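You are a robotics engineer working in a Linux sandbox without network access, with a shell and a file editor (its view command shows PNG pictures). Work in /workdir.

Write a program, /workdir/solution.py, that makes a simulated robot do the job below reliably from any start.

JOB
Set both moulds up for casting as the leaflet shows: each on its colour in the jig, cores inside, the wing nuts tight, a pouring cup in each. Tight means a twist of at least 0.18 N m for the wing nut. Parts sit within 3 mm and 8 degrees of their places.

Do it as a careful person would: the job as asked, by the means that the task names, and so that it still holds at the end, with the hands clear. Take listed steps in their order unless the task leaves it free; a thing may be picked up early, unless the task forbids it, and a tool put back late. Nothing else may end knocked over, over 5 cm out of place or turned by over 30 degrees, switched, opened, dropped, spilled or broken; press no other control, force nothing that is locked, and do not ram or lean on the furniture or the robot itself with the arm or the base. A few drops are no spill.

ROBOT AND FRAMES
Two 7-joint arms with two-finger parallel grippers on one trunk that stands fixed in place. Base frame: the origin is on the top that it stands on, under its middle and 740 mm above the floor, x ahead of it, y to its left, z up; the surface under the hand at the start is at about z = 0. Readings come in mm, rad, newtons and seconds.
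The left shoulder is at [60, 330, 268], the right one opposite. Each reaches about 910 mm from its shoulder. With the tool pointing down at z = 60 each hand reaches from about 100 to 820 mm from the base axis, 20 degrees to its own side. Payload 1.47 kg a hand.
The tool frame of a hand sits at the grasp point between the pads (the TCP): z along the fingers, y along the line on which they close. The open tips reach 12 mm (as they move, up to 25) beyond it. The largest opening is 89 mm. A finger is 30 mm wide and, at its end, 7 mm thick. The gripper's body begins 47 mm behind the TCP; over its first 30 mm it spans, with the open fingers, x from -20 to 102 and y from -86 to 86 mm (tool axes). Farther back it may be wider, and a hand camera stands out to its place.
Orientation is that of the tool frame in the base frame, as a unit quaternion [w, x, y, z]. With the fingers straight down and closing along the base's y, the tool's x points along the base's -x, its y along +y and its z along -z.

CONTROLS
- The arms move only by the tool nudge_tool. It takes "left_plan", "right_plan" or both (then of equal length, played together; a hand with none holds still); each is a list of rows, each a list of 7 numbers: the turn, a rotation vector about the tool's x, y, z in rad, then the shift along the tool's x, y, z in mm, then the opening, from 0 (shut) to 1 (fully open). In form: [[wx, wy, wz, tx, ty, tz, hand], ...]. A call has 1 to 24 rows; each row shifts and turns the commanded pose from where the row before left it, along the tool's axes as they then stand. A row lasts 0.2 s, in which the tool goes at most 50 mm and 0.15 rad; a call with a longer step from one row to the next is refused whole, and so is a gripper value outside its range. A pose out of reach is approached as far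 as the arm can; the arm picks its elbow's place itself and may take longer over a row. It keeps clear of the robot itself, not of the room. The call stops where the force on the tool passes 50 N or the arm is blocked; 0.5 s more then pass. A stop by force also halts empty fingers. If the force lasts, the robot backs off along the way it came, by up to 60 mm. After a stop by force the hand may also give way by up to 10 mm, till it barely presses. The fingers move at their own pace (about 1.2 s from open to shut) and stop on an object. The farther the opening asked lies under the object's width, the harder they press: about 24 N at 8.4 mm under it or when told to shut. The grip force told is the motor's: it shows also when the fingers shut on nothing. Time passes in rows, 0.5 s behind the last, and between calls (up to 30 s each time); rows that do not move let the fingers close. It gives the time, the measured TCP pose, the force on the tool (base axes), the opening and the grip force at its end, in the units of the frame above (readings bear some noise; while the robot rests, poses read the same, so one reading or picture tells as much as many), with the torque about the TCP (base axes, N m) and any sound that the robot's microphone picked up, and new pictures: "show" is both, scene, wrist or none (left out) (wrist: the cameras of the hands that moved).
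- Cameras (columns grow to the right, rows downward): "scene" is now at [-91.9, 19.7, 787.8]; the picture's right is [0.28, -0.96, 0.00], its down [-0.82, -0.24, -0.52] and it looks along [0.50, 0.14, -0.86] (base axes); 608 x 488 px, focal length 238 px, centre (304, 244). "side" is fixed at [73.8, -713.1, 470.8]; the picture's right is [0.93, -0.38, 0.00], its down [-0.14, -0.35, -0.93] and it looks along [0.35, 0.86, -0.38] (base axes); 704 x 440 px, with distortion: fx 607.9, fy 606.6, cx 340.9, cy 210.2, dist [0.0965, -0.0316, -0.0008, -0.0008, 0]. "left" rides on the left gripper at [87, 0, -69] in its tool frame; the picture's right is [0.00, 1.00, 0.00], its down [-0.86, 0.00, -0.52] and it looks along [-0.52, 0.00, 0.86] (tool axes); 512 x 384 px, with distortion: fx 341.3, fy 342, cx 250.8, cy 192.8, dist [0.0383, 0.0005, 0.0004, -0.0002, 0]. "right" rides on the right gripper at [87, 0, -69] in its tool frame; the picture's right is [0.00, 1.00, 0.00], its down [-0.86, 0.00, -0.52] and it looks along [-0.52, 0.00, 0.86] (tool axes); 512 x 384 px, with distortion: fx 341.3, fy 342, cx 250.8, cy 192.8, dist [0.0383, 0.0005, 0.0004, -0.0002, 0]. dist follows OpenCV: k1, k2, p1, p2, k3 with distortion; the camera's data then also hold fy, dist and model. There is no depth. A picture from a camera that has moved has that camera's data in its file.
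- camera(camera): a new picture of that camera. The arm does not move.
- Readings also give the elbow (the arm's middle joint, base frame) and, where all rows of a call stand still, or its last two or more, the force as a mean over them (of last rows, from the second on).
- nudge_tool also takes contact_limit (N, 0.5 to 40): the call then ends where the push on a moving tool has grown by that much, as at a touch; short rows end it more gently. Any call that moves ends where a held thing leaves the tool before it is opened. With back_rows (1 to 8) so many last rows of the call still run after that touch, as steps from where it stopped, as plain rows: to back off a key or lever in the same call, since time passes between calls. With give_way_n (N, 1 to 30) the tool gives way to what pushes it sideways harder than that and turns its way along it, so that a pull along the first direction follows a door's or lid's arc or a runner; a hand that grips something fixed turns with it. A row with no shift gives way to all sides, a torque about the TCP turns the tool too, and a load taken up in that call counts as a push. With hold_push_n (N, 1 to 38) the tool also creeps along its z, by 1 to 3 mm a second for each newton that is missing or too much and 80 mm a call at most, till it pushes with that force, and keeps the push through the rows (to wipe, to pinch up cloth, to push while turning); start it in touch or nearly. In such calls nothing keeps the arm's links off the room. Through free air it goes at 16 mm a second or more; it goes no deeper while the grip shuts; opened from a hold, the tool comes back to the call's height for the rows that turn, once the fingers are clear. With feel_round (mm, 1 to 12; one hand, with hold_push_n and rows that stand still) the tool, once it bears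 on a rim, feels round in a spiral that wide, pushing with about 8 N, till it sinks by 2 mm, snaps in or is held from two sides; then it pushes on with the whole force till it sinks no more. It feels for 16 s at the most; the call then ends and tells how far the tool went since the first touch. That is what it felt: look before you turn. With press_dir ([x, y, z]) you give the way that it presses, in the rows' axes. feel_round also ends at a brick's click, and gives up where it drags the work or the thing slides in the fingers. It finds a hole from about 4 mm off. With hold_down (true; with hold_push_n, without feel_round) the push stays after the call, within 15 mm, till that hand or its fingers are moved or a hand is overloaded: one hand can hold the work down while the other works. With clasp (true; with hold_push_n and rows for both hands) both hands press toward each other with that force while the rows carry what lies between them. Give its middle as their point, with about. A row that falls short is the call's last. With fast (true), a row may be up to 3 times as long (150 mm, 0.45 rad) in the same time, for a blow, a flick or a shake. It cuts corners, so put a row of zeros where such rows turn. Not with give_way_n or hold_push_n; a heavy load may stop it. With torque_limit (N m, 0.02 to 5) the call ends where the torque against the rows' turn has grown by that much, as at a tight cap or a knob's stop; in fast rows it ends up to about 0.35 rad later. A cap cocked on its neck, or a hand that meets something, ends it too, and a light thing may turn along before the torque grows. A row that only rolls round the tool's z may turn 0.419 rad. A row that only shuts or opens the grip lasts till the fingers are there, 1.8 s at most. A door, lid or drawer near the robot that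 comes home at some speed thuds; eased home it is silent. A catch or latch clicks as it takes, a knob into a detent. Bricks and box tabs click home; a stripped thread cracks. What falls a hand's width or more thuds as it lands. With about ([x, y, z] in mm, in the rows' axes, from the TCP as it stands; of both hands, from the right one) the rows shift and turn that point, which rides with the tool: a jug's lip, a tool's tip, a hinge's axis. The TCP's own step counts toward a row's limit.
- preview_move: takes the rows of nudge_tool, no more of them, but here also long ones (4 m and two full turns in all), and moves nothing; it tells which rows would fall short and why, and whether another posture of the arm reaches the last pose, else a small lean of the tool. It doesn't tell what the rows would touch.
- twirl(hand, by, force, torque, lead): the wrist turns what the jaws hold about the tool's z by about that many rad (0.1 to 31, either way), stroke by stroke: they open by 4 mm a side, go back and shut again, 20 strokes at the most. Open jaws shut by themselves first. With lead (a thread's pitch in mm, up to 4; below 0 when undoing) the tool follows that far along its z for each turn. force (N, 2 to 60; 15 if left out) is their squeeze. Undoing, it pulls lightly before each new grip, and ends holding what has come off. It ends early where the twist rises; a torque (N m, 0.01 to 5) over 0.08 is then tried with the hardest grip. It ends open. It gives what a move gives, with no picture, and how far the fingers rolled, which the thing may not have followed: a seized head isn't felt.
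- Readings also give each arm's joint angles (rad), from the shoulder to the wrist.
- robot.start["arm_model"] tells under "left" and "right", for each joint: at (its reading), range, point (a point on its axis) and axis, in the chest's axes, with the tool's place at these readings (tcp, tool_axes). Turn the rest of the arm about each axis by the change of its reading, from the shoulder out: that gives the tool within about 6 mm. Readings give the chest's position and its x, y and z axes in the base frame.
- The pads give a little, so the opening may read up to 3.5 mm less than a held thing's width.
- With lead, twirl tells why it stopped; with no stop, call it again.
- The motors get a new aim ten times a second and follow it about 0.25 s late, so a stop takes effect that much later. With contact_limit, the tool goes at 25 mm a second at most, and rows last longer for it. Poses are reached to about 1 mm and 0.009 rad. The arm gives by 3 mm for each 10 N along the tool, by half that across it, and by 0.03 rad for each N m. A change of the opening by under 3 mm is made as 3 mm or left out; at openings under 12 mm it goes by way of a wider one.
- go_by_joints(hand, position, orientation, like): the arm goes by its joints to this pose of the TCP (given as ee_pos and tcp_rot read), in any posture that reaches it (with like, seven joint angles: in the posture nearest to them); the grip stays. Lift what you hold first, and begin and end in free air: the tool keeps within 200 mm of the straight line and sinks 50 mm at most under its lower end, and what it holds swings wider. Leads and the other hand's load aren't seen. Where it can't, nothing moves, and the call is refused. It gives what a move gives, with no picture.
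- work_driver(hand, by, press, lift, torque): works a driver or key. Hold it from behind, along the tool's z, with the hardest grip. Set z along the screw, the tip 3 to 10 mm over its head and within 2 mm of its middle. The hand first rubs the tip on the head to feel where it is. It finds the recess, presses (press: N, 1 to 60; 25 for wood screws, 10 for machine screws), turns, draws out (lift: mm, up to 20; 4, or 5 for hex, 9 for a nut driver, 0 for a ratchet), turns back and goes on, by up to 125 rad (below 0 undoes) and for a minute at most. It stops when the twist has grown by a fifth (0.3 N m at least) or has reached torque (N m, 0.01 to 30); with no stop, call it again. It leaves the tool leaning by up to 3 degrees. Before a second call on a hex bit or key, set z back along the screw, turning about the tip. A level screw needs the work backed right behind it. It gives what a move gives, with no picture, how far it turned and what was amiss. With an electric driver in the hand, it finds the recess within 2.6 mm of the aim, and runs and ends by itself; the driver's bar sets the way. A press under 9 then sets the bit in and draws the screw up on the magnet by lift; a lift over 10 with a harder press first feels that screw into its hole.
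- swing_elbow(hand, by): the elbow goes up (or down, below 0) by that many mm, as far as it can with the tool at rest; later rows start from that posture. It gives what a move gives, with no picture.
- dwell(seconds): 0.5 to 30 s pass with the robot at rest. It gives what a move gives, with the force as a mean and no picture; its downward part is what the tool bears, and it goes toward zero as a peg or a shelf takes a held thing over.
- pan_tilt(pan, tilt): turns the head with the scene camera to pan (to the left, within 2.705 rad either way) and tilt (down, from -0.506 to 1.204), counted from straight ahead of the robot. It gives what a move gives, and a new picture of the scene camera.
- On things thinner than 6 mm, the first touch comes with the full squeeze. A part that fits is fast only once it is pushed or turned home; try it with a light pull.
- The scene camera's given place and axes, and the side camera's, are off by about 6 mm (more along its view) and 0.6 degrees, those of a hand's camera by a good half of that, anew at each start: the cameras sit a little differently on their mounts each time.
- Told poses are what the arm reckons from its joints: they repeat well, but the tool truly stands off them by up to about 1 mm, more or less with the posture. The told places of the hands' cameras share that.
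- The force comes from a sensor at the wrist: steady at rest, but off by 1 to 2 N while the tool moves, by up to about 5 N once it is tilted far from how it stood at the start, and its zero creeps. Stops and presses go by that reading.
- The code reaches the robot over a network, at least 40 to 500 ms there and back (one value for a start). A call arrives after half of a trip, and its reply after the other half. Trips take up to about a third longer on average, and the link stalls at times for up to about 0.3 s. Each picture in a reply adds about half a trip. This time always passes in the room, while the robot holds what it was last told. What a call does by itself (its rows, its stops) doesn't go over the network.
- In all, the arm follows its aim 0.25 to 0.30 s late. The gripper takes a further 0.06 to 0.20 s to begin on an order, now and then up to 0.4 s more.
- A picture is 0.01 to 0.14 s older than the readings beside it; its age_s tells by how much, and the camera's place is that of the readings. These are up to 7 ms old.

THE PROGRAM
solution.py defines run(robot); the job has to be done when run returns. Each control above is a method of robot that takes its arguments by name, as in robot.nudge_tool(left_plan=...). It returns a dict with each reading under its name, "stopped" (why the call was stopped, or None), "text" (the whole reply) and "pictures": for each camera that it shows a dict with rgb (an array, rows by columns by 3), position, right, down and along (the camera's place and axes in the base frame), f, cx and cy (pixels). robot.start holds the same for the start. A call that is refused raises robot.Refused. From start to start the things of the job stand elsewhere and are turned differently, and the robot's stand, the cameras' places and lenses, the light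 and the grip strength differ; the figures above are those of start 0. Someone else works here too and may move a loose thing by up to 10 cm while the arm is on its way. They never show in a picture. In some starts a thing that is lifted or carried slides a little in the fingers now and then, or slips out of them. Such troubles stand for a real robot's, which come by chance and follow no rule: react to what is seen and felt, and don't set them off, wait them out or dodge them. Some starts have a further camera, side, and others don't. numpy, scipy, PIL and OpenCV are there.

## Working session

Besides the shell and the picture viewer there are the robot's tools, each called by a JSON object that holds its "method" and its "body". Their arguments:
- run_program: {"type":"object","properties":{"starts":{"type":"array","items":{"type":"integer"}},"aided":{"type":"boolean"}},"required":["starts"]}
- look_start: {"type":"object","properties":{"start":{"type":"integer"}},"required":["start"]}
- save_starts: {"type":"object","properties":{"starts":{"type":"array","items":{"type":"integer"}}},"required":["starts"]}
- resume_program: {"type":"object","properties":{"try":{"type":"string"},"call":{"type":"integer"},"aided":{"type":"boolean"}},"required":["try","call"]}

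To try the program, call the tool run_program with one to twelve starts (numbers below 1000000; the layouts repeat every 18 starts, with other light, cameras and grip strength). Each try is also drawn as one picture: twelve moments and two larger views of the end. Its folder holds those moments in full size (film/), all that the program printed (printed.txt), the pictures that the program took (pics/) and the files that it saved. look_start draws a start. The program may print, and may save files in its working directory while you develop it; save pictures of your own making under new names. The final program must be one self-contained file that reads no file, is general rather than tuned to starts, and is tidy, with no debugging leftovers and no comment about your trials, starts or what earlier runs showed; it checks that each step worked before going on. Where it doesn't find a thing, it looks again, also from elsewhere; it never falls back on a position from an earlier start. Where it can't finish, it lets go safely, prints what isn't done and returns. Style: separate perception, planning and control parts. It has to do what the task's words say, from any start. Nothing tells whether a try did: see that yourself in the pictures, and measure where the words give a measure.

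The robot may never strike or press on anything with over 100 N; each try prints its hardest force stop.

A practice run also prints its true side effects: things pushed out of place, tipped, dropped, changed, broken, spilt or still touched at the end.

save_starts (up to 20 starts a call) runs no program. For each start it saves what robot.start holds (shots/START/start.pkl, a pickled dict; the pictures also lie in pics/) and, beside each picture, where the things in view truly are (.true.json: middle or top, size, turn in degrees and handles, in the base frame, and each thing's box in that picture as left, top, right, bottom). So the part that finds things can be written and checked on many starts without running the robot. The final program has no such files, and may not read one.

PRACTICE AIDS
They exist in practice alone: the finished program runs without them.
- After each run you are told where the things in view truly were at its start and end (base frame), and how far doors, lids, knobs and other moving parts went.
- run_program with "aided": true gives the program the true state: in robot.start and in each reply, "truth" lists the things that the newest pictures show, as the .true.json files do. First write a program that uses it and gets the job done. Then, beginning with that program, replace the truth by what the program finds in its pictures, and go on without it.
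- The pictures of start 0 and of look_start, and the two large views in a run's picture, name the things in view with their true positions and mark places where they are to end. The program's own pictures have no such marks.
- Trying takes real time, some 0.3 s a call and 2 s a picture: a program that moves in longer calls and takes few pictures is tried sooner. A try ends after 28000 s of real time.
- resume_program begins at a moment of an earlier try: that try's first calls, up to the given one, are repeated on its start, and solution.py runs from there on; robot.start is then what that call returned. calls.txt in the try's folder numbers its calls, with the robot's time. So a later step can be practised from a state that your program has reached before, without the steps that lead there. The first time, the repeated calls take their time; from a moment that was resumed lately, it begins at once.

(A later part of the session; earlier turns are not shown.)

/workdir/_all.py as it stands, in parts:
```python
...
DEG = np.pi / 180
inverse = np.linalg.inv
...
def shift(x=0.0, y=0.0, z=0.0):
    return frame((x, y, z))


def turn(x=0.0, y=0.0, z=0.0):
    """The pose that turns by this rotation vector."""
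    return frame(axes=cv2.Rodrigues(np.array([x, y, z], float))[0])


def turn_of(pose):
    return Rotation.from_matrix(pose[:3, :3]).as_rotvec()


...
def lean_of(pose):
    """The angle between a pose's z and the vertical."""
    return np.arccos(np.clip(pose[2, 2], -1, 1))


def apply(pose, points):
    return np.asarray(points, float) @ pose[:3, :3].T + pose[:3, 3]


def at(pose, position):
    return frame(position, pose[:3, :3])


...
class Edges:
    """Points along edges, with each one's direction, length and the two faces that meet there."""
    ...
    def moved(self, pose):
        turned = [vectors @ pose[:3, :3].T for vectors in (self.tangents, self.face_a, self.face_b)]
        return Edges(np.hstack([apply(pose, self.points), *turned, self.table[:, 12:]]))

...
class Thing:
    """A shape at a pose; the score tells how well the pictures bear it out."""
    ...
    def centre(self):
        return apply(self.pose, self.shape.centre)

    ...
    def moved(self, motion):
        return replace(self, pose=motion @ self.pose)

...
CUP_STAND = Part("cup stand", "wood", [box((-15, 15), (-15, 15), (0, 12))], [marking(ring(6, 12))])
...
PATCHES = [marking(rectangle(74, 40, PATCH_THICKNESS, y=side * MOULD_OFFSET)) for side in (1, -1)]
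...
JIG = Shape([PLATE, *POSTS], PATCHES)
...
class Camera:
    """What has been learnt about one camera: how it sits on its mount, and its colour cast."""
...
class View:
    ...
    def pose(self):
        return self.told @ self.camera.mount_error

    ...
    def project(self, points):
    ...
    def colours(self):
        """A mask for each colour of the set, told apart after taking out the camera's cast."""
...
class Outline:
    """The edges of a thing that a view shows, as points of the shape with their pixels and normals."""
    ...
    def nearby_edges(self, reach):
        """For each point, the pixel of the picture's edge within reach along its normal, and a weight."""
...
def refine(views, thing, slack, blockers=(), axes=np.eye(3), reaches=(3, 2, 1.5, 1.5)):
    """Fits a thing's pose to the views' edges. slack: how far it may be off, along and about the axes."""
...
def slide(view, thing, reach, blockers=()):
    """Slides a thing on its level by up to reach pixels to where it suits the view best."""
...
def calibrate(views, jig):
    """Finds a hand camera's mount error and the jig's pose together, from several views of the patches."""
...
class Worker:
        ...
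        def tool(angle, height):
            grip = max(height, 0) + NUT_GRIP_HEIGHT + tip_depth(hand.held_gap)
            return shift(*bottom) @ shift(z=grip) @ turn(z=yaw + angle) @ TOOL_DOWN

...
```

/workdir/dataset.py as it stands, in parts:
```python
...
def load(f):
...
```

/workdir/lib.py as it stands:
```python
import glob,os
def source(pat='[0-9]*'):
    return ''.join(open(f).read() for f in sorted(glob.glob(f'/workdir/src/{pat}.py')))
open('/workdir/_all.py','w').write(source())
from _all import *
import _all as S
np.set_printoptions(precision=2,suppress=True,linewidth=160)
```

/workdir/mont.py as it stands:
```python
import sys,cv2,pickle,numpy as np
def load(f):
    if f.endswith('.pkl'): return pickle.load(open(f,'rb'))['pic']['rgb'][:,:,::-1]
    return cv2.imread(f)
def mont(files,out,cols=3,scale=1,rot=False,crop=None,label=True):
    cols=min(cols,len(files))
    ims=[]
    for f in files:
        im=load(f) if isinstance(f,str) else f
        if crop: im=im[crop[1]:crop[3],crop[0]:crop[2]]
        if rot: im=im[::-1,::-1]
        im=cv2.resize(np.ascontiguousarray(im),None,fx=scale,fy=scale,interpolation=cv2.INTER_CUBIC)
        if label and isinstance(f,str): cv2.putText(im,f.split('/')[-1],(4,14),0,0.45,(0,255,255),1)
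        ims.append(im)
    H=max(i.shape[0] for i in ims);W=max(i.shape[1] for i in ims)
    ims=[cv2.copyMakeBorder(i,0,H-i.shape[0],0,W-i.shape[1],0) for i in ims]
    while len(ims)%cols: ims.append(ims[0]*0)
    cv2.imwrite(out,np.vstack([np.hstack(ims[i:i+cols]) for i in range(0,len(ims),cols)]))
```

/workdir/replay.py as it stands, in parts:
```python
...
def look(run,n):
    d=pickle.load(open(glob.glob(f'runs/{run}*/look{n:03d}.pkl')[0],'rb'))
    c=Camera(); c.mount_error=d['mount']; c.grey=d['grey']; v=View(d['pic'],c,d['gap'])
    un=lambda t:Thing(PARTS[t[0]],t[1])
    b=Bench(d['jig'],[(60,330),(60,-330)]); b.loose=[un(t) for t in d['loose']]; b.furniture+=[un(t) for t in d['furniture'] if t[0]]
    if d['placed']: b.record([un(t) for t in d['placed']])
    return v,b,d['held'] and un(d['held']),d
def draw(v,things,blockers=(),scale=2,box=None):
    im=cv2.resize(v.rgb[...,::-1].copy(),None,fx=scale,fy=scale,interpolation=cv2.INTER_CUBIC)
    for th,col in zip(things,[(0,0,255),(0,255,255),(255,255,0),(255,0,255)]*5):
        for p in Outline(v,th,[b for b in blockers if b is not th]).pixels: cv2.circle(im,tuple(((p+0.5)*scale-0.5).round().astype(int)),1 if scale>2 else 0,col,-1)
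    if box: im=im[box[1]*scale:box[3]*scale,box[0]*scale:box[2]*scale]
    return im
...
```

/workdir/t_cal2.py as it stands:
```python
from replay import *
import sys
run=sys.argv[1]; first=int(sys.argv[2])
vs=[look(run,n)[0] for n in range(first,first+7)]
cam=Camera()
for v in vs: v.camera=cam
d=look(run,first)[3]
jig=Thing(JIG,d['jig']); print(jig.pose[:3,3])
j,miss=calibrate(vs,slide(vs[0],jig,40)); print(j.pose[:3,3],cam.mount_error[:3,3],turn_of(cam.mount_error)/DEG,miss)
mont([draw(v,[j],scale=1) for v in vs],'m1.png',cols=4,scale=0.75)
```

View /workdir/m1.png

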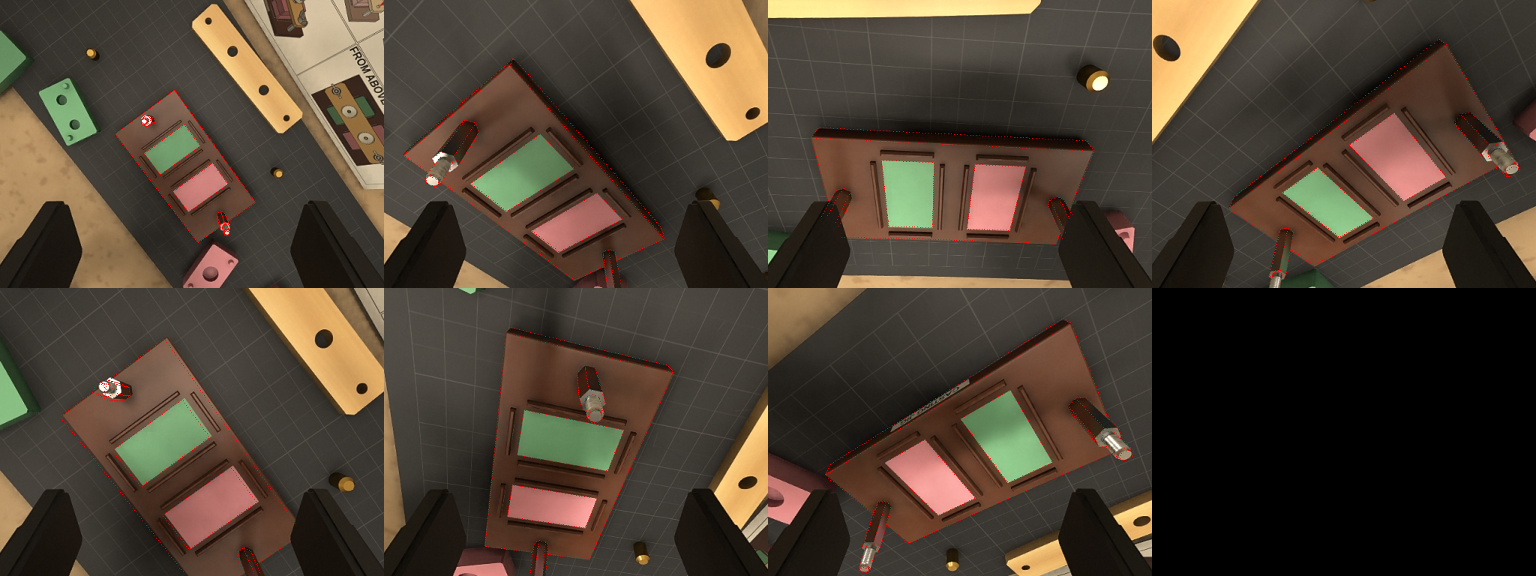

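```bash
cd /workdir; cat >> t_cal2.py <<'EOF'
for k in range(3):
    j=replace(j,pose=at(j.pose,(*j.pose[:2,3],23)))
    j,miss=calibrate(vs,j); print(j.pose[:3,3],cam.mount_error[:3,3],turn_of(cam.mount_error)/DEG,miss)
patches=Edges(np.vstack(PATCHES))
for v in vs:
    o=Outline(v,j,edges=patches); f,w=o.nearby_edges(2); m=((f-o.pixels)*o.normals).sum(1)
    k=refine([v],j,(3,3,3,1e-4,1e-4,.01))
    print(len(m),np.median(abs(m)).round(2),(k.pose[:3,3]-j.pose[:3,3]),v.focal,v.middle,v.distortion)
EOF
python t_cal2.py 022_start4 14
```

```text
[319.33  20.11  22.61]
[320.93  20.44  19.13] [ 0.02 -5.49 13.63] [-0.94  0.65  0.07] 0.3087351340599353
[320.93  20.44  19.18] [ 0.01 -5.44 13.57] [-0.94  0.65  0.07] 0.3127422344946198
[320.93  20.44  19.18] [ 0.01 -5.44 13.57] [-0.94  0.65  0.07] 0.3127335916221557
[320.93  20.44  19.18] [ 0.01 -5.44 13.57] [-0.94  0.65  0.07] 0.31273338218185043
184 0.42 [ 0.04  0.2  -1.31] [341.3 342. ] [250.8 192.8] [ 0.04  0.    0.   -0.    0.  ]
184 0.29 [-0.5   0.11  0.26] [341.3 342. ] [250.8 192.8] [ 0.04  0.    0.   -0.    0.  ]
184 0.22 [0.18 0.02 0.21] [341.3 342. ] [250.8 192.8] [ 0.04  0.    0.   -0.    0.  ]
184 0.23 [ 0.49 -0.08  0.47] [341.3 342. ] [250.8 192.8] [ 0.04  0.    0.   -0.    0.  ]
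184 0.47 [ 2.11 -0.39 -0.29] [341.3 342. ] [250.8 192.8] [ 0.04  0.    0.   -0.    0.  ]
184 0.16 [ 0.16 -0.23 -0.38] [341.3 342. ] [250.8 192.8] [ 0.04  0.    0.   -0.    0.  ]
184 0.18 [ 0.41 -0.27 -0.73] [341.3 342. ] [250.8 192.8] [ 0.04  0.    0.   -0.    0.  ]
```

```bash
cd /workdir; cat > t_cal3.py <<'EOF'
from replay import *
import sys
def cal(run,first,extra):
    L=[look(run,n) for n in range(first,first+7)]; vs=[l[0] for l in L]
    cam=Camera()
    for v in vs: v.camera=cam
    jig=Thing(JIG,L[0][3]['jig'])
    j,miss=calibrate(vs,slide(vs[0],jig,40))
    patches=Edges(np.vstack(PATCHES)); f0,m0,d0=vs[0].focal.copy(),vs[0].middle.copy(),vs[0].distortion.copy()
    start=j.pose; x=np.r_[np.zeros(4),cam.mount_error[:3,3],turn_of(cam.mount_error),0,0,0,0]
    sl=np.r_[30,30,30,.2,10,10,20,.03,.03,.03,np.array([.05,10,10,.05])*extra+1e-7]
    def take(x):
        cam.mount_error=shift(*x[4:7])@turn(*x[7:10])
        for v in vs: v.focal=f0*(1+x[10]); v.middle=m0+x[11:13]; v.distortion=d0+np.r_[x[13],0,0,0,0]
        return Thing(JIG,shift(*x[:3])@start@turn(z=x[3]))
    for reach in (3,2,2):
        seen=[(o,*o.nearby_edges(reach)) for o in (Outline(v,take(x),edges=patches) for v in vs)]
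        def misses(x):
            p=take(x).pose
            return np.concatenate([((o.view.project(apply(p,o.points))-f)*o.normals).sum(1) for o,f,_ in seen])
        x=least_squares(lambda x:np.r_[misses(x),x/sl],x,x_scale=sl,loss='soft_l1',f_scale=0.3).x
    print(run,first,extra,take(x).pose[:3,3],x[4:7],x[7:10]/DEG,'f%',(x[10]*100).round(2),x[11:13],x[13].round(3),np.median(abs(misses(x))).round(3))
    return L
for run in ('022_start4','022_start3','022_start5'):
  for first in (1,14):
    for extra in ([0,0,0,0],[1,0,0,0],[1,1,1,1]):
        L=cal(run,first,np.array(extra))
    print('   ',[(inverse(l[3]['pose'])@l[0].tool)[:3,3].round(1).tolist() for l in L[:4]])
EOF
python t_cal3.py
```

```text
022_start4 1 [0 0 0 0] [319.32  20.07  22.51] [0.75 0.3  0.99] [-0.13 -0.07 -0.53] f% -0.0 [-0. -0.] 0.0 0.133
022_start4 1 [1 0 0 0] [319.32  20.07  22.52] [0.74 0.33 1.2 ] [-0.13 -0.06 -0.53] f% -0.1 [-0. -0.] 0.0 0.132
022_start4 1 [1 1 1 1] [319.32  20.07  22.52] [0.74 0.34 1.43] [ 0.07 -0.08 -0.53] f% -0.28 [-0.1  -1.14] 0.001 0.127
    [[-0.2, 0.3, 0.1], [-0.1, 0.1, -0.0], [0.1, -0.1, 0.1], [-0.1, 0.1, -0.1]]
022_start4 14 [0 0 0 0] [320.9   20.5   18.15] [ 0.16 -6.8  14.98] [-1.17  0.65  0.24] f% 0.0 [ 0. -0.] 0.0 0.22
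022_start4 14 [1 0 0 0] [320.89  20.5   18.12] [ 0.12 -6.94 13.38] [-1.2   0.66  0.22] f% 0.75 [ 0. -0.] 0.0 0.219
022_start4 14 [1 1 1 1] [320.85  20.5   18.16] [ 0.11 -6.9  14.9 ] [0.2  0.76 0.15] f% -0.55 [ 0.68 -8.45] -0.002 0.181
    [[0.1, 0.0, 0.0], [-0.1, -0.0, -0.0], [0.1, -0.0, 0.1], [0.0, -0.0, -0.0]]
022_start3 1 [0 0 0 0] [320.06 118.67  21.6 ] [-5.31 -2.15 -2.56] [-0.2  -0.38 -0.17] f% -0.0 [ 0. -0.] -0.0 0.128
022_start3 1 [1 0 0 0] [320.06 118.67  21.6 ] [-5.31 -2.13 -2.48] [-0.2  -0.38 -0.17] f% -0.04 [ 0. -0.] -0.0 0.128
022_start3 1 [1 1 1 1] [320.05 118.67  21.55] [-5.31 -2.18 -1.85] [ 0.27 -0.34 -0.17] f% -0.28 [ 0.27 -2.89] -0.019 0.12
    [[0.2, 0.3, 0.1], [0.0, 0.0, 0.1], [0.1, -0.1, 0.0], [0.1, 0.0, -0.0]]
022_start3 14 [0 0 0 0] [319.94 120.59  23.11] [-0.52 -0.87 -0.18] [-0.05 -0.34  0.34] f% -0.0 [-0. -0.] 0.0 0.104
022_start3 14 [1 0 0 0] [319.94 120.59  23.11] [-0.52 -0.85 -0.04] [-0.04 -0.34  0.34] f% -0.07 [-0. -0.] 0.0 0.104
022_start3 14 [1 1 1 1] [319.94 120.6   23.1 ] [-0.49 -0.86 -0.08] [-0.01 -0.46  0.38] f% -0.06 [-0.71 -0.2 ] -0.001 0.105
    [[0.2, -0.0, -0.1], [-0.0, 0.0, 0.1], [-0.0, 0.1, 0.1], [-0.0, -0.0, 0.1]]
022_start5 1 [0 0 0 0] [320.76  70.56  22.35] [-1.88  0.66  0.39] [0.51 0.17 0.06] f% 0.0 [ 0. -0.] 0.0 0.115
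022_start5 1 [1 0 0 0] [320.75  70.56  22.33] [-1.88  0.61  0.  ] [0.5  0.17 0.06] f% 0.18 [ 0. -0.] 0.0 0.115
022_start5 1 [1 1 1 1] [320.75  70.55  22.31] [-1.88  0.6   0.49] [0.88 0.26 0.05] f% -0.06 [ 0.52 -2.26] -0.012 0.11
    [[0.1, -0.2, 0.1], [0.1, -0.0, -0.0], [0.1, -0.0, 0.1], [-0.0, 0.1, 0.1]]
022_start5 14 [0 0 0 0] [319.26  70.08  23.6 ] [ 2.56 -1.8   1.6 ] [-0.05  0.09 -0.02] f% -0.0 [-0. -0.] 0.0 0.114
022_start5 14 [1 0 0 0] [319.26  70.08  23.61] [ 2.56 -1.76  1.86] [-0.04  0.09 -0.03] f% -0.13 [-0. -0.] 0.0 0.112
022_start5 14 [1 1 1 1] [319.26  70.12  23.55] [ 2.66 -1.79  2.52] [ 0.51 -0.28  0.12] f% -0.5 [-2.23 -3.31] -0.012 0.094
    [[-0.0, -0.1, 0.0], [-0.1, 0.0, -0.1], [0.1, -0.0, -0.0], [-0.0, 0.0, 0.0]]
```

```bash
cd /workdir; grep -n -B3 'confirm wing nut' runs/022_start4/log.txt | cut -c1-150 | grep -v 'no reach'; grep -n 'no reach' runs/022_start4/log.txt | tail -9 | cut -c1-150; ls runs/022_start4/look*.pkl | tail -1; cat > t_x.py <<'EOF'
from replay import *
import sys
run=sys.argv[1]; ims=[]
for n in map(int,sys.argv[2:]):
    v,b,held,d=look(run,n)
    print(n,d['side'],v.tool[:3,3],[(t.shape.name[:6],t.centre.round().tolist(),round(lean_of(t.pose)/DEG)) for t in b.loose if t.shape is not CUP_STAND])
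    th=b.loose+([held.moved(v.tool)] if held else [])
    ims.append(draw(v,th,scale=1))
mont(ims,'m1.png',cols=3)
EOF
```

```text
206-  look083
207:  confirm wing nut [190.24 369.5   19.11] moved [-1.96 -0.47  3.49] lean 0 ratio 0.19 col 0.51 [69, 68]
--
211-  look085
212-  look086
213-  look087
214:  confirm wing nut [ 284.41 -356.9    15.62] moved [-0.29 -3.64 -3.5 ] lean 0 ratio 0.67 col 0.82 [-8, 113]
215-  look088
216:  confirm wing nut [ 284.4  -357.31   15.58] moved [-0.01 -0.41 -0.04] lean 0 ratio 0.36 col 0.83 [178, 181]
--
270-  look112
271-  look113
272-  look114
273:  confirm wing nut [143.9   80.92   3.71] moved [-0.64  1.05 -0.  ] lean 98 ratio 0.03 col 0.0 [0, 0]
197:  no reach left [192.49 366.67  40.4 ] 80 [-0.02  0.17 -0.98] 10 row 9: the arm would meet the robot's body; short by 30.0 mm
198:  no reach left [191.58 377.19  39.71] 75 [ 0.02 -0.17 -0.98] 10 row 10: the arm would meet the robot's body; short by 83.0 m
199:  no reach left [191.58 377.19  39.71] 255 [ 0.02 -0.17 -0.98] 10 row 9: the arm would meet the robot's body; short by 8.0 mm 
200:  no reach left [191.77 375.04  38.84] 256 [-0.02  0.17 -0.98] 10 row 9: the arm would meet the robot's body; short by 26.0 mm
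201:  no reach left [191.77 375.04  38.84] 76 [-0.02  0.17 -0.98] 10 row 9: the arm would meet the robot's body; short by 29.0 mm
202:  no reach left [191.64 376.46  39.54] 76 [ 0.03 -0.34 -0.94] 10 row 10: the arm would meet the robot's body; short by 49.0 m
203:  no reach left [192.77 363.47  39.54] 261 [-0.03  0.34 -0.94] 10 row 9: the arm would meet the robot's body; short by 31.0 mm
204:  no reach left [191.64 376.46  39.54] 256 [ 0.03 -0.34 -0.94] 10 row 10: the arm would meet the robot's body; short by 49.0 m
205:  no reach left [192.77 363.47  39.54] 81 [-0.03  0.34 -0.94] 10 row 9: the arm would meet the robot's body; short by 28.0 mm
runs/022_start4/look153.pkl
```

```bash
cd /workdir; rm -f m1.png; python t_x.py 022_start4 83 88 153
```

```text
83 left [196.3  370.18 107.  ] [('pourin', [396.0, 348.0, 26.0], 0), ('pourin', [383.0, -308.0, 26.0], 0), ('wing n', [285.0, -353.0, 16.0], 0), ('wing n', [192.0, 370.0, 16.0], 0)]
88 right [ 284.34 -357.37   60.82] [('pourin', [396.0, 348.0, 26.0], 0), ('pourin', [383.0, -308.0, 26.0], 0), ('wing n', [284.0, -357.0, 16.0], 0)]
153 right [229.79 -22.06 239.02] [('pourin', [396.0, 348.0, 26.0], 0), ('pourin', [383.0, -308.0, 26.0], 0)]
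```

View /workdir/m1.png

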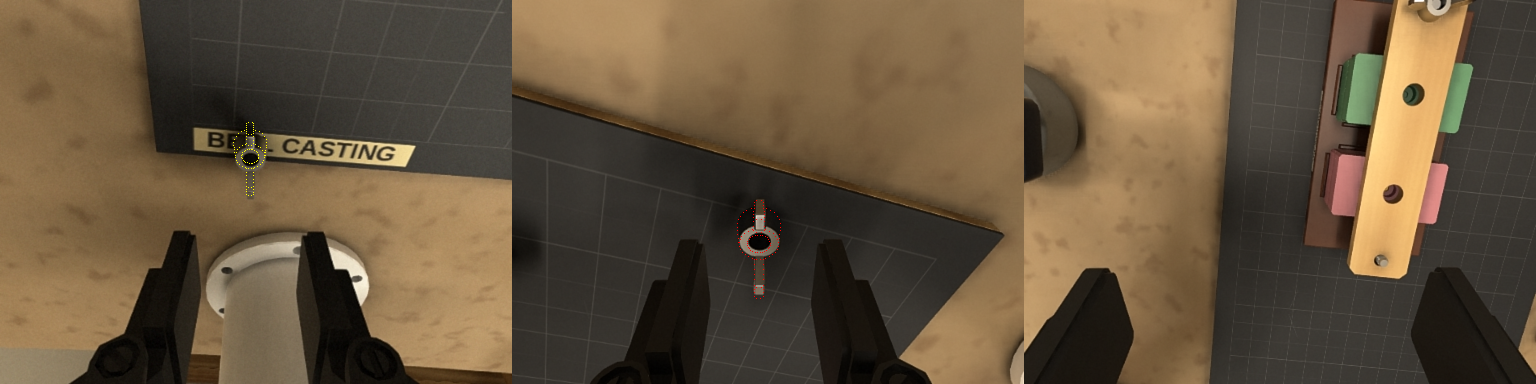

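```bash
cd /workdir; python - <<'EOF'
import pickle,numpy as np
np.set_printoptions(precision=1,suppress=True)
for n in (428,530,602,706):
    s=pickle.load(open(f'runs/022_start4/state{n}.pkl','rb'))
    print(n,[(p[0],p[1][:3,3].round(1).tolist(),p[1][2,2].round(2),round(p[2])) for p in s['loose'] if p[0]=='wing nut'])
EOF
cat dataset.py t_det.py
```

```text
428 [('wing nut', [284.7, -353.3, 5.1], np.float64(1.0), 68)]
530 []
602 []
706 [('wing nut', [310.7, 159.6, 14.2], np.float64(-0.14), 17)]
from lib import *
import pickle,glob
def load(f):
    d=pickle.load(open(f,'rb')); gap=88.8 if '009' in f else 0
    T={}
    for tr in d['truth']:
        for t in tr or []:
            if not any(k[0]==t['name'] and norm(np.subtract(k[1],t['centre']))<5 for k in T): T[(t['name'],tuple(t['centre']))]=t
    V={}
    for h in ('left','right'):
        c=Camera(); c.mount_error=d[h]['mount']; V[h]=[View(p,c,gap) for p in d[h]['pics']]
    return d,V,list(T.values())
FILES=sorted(glob.glob('runs/009_*/survey.pkl')+glob.glob('runs/010_*/survey.pkl'))
PARTS={p.name:p for p in [*LOWER.values(),*UPPER.values(),*CORE.values(),BAR,NUT,CUP,CUP_STAND]}
def true_thing(t):
    p=PARTS[t['name']]; yaw=t['yaw']*DEG+(np.pi/2 if 'half' in p.name else 0)
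    return Thing(p,frame(t['centre'])@turn(z=yaw)@shift(*-p.centre))
def crop(v,point,half=30,size=150,things=(),mask=None):
    c=v.project(np.array(point,float)); r=half*v.scale(np.array(point,float)); k=size/(2*r)
    M=np.array([[k,0,size/2-k*c[0]],[0,k,size/2-k*c[1]]])
    src=v.rgb[...,::-1].copy()
    if mask is not None: src=np.dstack([mask*255]*3).astype(np.uint8)
    im=cv2.warpAffine(src,M,(size,size),flags=cv2.INTER_CUBIC)
    for th in things:
        for p in Outline(v,th).pixels@M[:,:2].T+M[:,2]: cv2.circle(im,tuple(p.round().astype(int)),0,(0,0,255),-1)
    return im
def get(start):
    d,V,T=load([f for f in FILES if f'start{start}/' in f][0]); jig=Thing(JIG,d['left']['jig'])
    for h in V: V[h][0].camera.grey=board_grey(V[h],jig)
    return d,V,T,jig
from dataset import *
import time,sys
sel=[f for f in FILES if not sys.argv[1:] or any(f'start{a}/' in f for a in sys.argv[1:])]
for f in sel:
    d,V,T=load(f); t0=time.time(); jig=Thing(JIG,d['left']['jig']); board=Thing(BOARD,jig.pose)
    for h in V: V[h][0].camera.grey=board_grey(V[h],jig)
    allv=V['left'][7:]+V['right'][7:]
    leaf=find_leaflet(allv,jig); t1=time.time(); cloth=find_cloth(allv); t2=time.time()
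    L=[t for t in T if 'leaflet' in t['name']][0]
    feet=[Thing(ROBOT_FOOT,shift(x,y)) for x,y in ((60,330),(60,-330),(0,0))]
    known=[jig,leaf,*feet]
    within=lambda p:board.distance(np.array([[p[0],p[1],5]]))[0]<130
    found=[]
    for h in V: found+=find_parts(V[h][7:]+V[h][:1],[LOWER['pink'],UPPER['pink'],LOWER['green'],UPPER['green'],BAR,CUP_STAND,*CORE.values(),CUP,NUT],known,board,[board,jig],within)
    found=distinct(found)
    print(f[5:16],'leaf',(leaf.centre-L['centre']).round(),round(yaw_of(leaf.pose)/DEG-90-L['yaw'],1),'cloth',len(cloth),'t',round(t1-t0),round(t2-t1),round(time.time()-t2))
    used=[];ok=[]
    for t in T:
        if t['name'] in PARTS:
            m=[x for x in found if x.shape.name==t['name'] and norm(x.centre-t['centre'])<8]
            if not m: print('   MISSED',t['name'],t['centre'],t['tilt']); continue
            x=m[0]; used.append(x); e=norm(x.centre-t['centre']); dl=lean_of(x.pose)/DEG-t['tilt']
            ok.append(round(x.score))
            if e>2 or abs(dl)>5: print('   off',t['name'],(x.centre-t['centre']).round(1),round(dl),t['tilt'],round(x.score))
    print('   scores',ok,'extra',[(x.shape.name,(x.centre-jig.pose[:3,3]).round().tolist(),round(x.score)) for x in found if x not in used and not (x.shape is CUP_STAND and norm(abs(x.centre-jig.pose[:3,3])-(85,305,8))<4)])
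```

```bash
cd /workdir; for s in 3 4 5 6; do echo start $s; grep -h '  jig' runs/022_start$s/log.txt | awk '{printf "%s ", $NF}'; echo; grep -h '^stock' runs/022_start$s/log.txt | grep -o "('[a-z ]*', [-0-9]*, [-0-9]*, [-0-9]*, [0-9]*)" | awk -F"[,')]" '{printf "%s%s; ", $2,$7}'; echo; grep -h 'insert off\|SETBACK\|felt' runs/022_start$s/log.txt | grep -o 'height [-0-9.]*\|SETBACK.\{18\}\|felt' | tr '\n' ' ' | sed 's/height //g'; echo; grep -h 'seated' runs/022_start$s/log.txt | tail -2;  grep -h 'confirm wing' runs/022_start$s/log.txt | grep -o 'ratio.*col [0-9.]*' | tr '\n' ' '; echo; done; grep -A14 'started' runs/022_start6/log.txt | head -32 | cut -c1-120
```

```text
start 3
0.75 0.77 0.72 0.76 0.71 0.73 0.71 0.73 0.7 0.73 0.67 0.72 0.65 0.64 0.61 0.53 0.6 0.66 0.6 0.58 0.7 0.64 
lower pin 807; upper pin 643; lower gre 662; upper gre 386; clamp bar 1866; cup stand 334; cup stand 281; large bra 374; small bra 139; small bra 136; pouring c 235; pouring c 187; wing nut 117; wing nut 112; 
-0.33 0.27 -1.44 -1.27 -0.46 -0.59 -0.02 0.12 -0.26 -0.55 0.09 -0.27 
  seated [ 0.23 -0.07  0.01] [0.01 0.08 0.02] 0.81 0.77
  seated [-0.08  0.19  0.09] [0.05 0.07 1.33] 0.79 0.68
ratio 0.63 col 0.94 ratio 0.57 col 0.92 ratio 0.67 col 0.9 ratio 0.64 col 0.93 
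start 4
0.71 0.76 0.61 0.65 0.62 0.64 0.69 0.68 0.69 0.66 0.36 0.49 0.63 0.61 0.59 0.65 0.65 0.67 0.56 0.55 0.52 0.55 0.58 
lower pin 584; upper pin 529; lower gre 586; upper gre 365; clamp bar 1492; cup stand 221; cup stand 149; large bra 277; small bra 180; small bra 125; pouring c 252; pouring c 228; wing nut 68; wing nut 26; 
SETBACK the lower green m -0.33 0.31 1.28 5.26 5.54 -1.59 SETBACK the large brass c SETBACK the jig wasn't wh 2.13 2.12 1.62 -0.8 0.53 SETBACK the clamp bar sli 0.3 SETBACK the wing nut isn' 1.24 SETBACK the wing nut isn' SETBACK neither hand has  SETBACK neither hand has  SETBACK neither hand has  SETBACK neither hand has  SETBACK neither hand has  SETBACK neither hand has  SETBACK neither hand has  SETBACK neither hand has  SETBACK neither hand has  
  seated [-0.19  0.4   0.23] [0.48 0.67 0.08] 0.76 0.99
  seated [-0.41 -0.24 -0.08] [0.09 0.36 0.25] 0.75 0.96
ratio 0.19 col 0.51 ratio 0.67 col 0.82 ratio 0.36 col 0.83 ratio 0.03 col 0.0 
start 5
0.62 0.7 0.71 0.71 0.69 0.67 0.69 0.68 0.68 0.65 0.67 0.69 0.71 0.62 0.65 0.56 0.52 0.58 0.68 0.56 0.56 0.55 0.54 
lower pin 700; upper pin 649; lower gre 463; upper gre 347; clamp bar 1522; cup stand 311; cup stand 307; large bra 311; small bra 207; small bra 172; pouring c 266; pouring c 254; wing nut 134; wing nut 99; 
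-0.17 -0.04 5.56 -0.99 -1.4 -0.38 -0.71 -0.07 SETBACK the clamp bar sli -0.07 -0.33 -0.32 -0.41 0.65 
  seated [-0.17  0.21  0.13] [-0.19 -0.02 -1.13] 0.79 0.71
  seated [-0.42  0.1   0.33] [-0.1   0.16  0.58] 0.76 0.76
ratio 0.61 col 0.93 ratio 0.57 col 0.93 ratio 0.69 col 0.92 ratio 0.64 col 0.9 
start 6
0.62 0.67 0.66 0.73 0.62 0.66 0.64 0.62 0.67 0.7 0.64 0.67 0.59 0.59 0.59 0.57 0.48 0.62 0.6 0.55 0.57 0.51 0.53 
lower pin 707; upper pin 609; lower gre 483; upper gre 487; clamp bar 1335; cup stand 327; cup stand 301; large bra 270; small bra 159; small bra 148; pouring c 228; pouring c 191; wing nut 158; wing nut 22; 
0.17 -0.16 -1.29 -1.06 -0.27 0.08 0.07 0.24 -0.29 -0.79 -0.09 0.23 
  seated [ 0.22 -0.04 -0.07] [-0.07  0.01 -0.66] 0.74 0.69
  seated [ 0.37 -0.1   0.62] [ 0.16 -0.06  0.46] 0.78 0.72
ratio 0.48 col 0.77 ratio 0.47 col 0.75 ratio 0.62 col 0.96 ratio 0.56 col 0.98 ratio 0.66 col 0.96 ratio 0.59 col 0.9 
  started 1.1147345734928535 [ 0.4 -1.4  4.7] 0.02 None
   stroke 4.85 [ 0.48 -0.4   0.02] [2.6 0.2 0.3] 0.0 16.5 False
   stroke 4.23 [ 0.38 -0.4   0.35] [ 0.4 -0.6  0.6] 0.0 16.5 False
   stroke 3.6 [ 0.28 -0.2  -0.33] [ 2.3 -0.3 -0.1] -0.02 16.5 False
   stroke 2.98 [ 0.18 -0.1   0.3 ] [ 0.8 -0.5 -0.1] -0.02 16.5 False
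   stroke 2.35 [ 0.78 -0.4  -0.28] [ 2.9 -1.4  0. ] 0.01 16.5 False
   stroke 1.73 [-0.42  0.    0.25] [0.3 0.7 0.1] -0.03 16.5 False
   stroke 1.1 [ 0.18  0.   -0.03] [0.2 0.  0.4] -0.02 16.5 False
   stroke 0.48 [-0.22  0.4  -0.4 ] [0.4 0.  0.1] -0.01 16.5 False
   stroke -0.15 [-0.42  0.   -0.33] [ 0.3 -0.4  0.4] -0.07 16.5 True
    twist 0.06 16.5 131
    twist 0.08 16.5 129
    twist 0.06 16.0 127
    twist 0.09 16.0 125
    twist 0.09 16.0 123
--
  started 0.6054082010250994 [-1.8  0.3  5.9] -0.01 None
   stroke 4.85 [ 0.12 -0.14  0.26] [3.1 0.9 0.2] 0.01 16.5 False
   stroke 4.23 [ 0.32 -0.24  0.48] [ 4.  -0.9  0.3] 0.0 16.5 False
   stroke 3.6 [ 0.42 -0.44 -0.09] [3.7 0.6 0.2] 0.01 16.5 False
   stroke 2.98 [0.12 0.06 0.23] [0.1 0.4 0.6] 0.01 16.5 False
   stroke 2.35 [ 0.12 -0.24  0.06] [3.5 0.  0.4] 0.0 16.5 False
   stroke 1.73 [ 0.32 -0.64 -0.02] [ 3.3  0.3 -0.1] 0.0 16.5 False
   stroke 1.1 [ 0.02 -0.14  0.01] [-0.1 -0.7  0.2] -0.04 16.5 False
   stroke 0.48 [ 0.42 -0.24  0.23] [ 0.1 -0.6  0.3] -0.03 16.5 False
   stroke -0.15 [0.32 0.06 0.61] [ 0.1 -0.7  0.6] -0.11 16.0 True
    twist 0.09 16.0 125
    twist 0.13 16.0 123
    twist 0.09 16.0 121
    twist 0.13 16.0 119
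    twist 0.12 16.0 117
```

```bash
cd /workdir; cat runs/022*/log.txt | awk '/twist/{printf "%s ", $2; f=1; next} f{print ""; f=0}'
```

```text
0.11 0.14 0.16 0.18 0.2 0.22 0.28 
0.12 0.11 0.08 0.11 0.12 0.12 0.18 0.2 0.15 0.27 
0.07 0.11 0.09 0.12 0.12 0.14 0.16 0.14 0.11 0.16 0.18 0.23 0.22 0.27 
0.11 0.11 0.11 0.12 0.17 0.14 0.16 0.14 0.15 0.18 0.22 0.3 
0.09 0.05 0.11 0.09 0.1 0.09 0.09 0.12 0.1 0.12 0.19 0.16 0.22 0.26 0.25 0.26 0.3 
0.06 0.08 0.06 0.09 0.09 0.09 0.1 0.1 0.09 0.13 0.21 0.22 0.24 0.31 
0.09 0.13 0.09 0.13 0.12 0.08 0.15 0.15 0.21 0.25 0.25 0.27 
```

```bash
cd /workdir; cat > t_y.py <<'EOF'
from replay import *
ims=[]
for run,n in (('022_start4',153),('022_start3',27),('022_start5',38),('022_start6',60)):
    v,b,held,d=look(run,n)
    if v.camera.grey is None: continue
    im=np.zeros((*v.rgb.shape[:2],3),np.uint8)
    for c,col in (('grey',(110,110,110)),('wood',(0,100,160)),('brass',(0,255,255)),('pink',(255,0,255)),('green',(0,255,0))): im[v.colours[c]]=col
    ims+=[v.rgb[...,::-1],im]
mont(ims,'m1.png',cols=4,scale=0.7)
EOF
rm -f m1.png; python t_y.py
```

```text
(no output)
```

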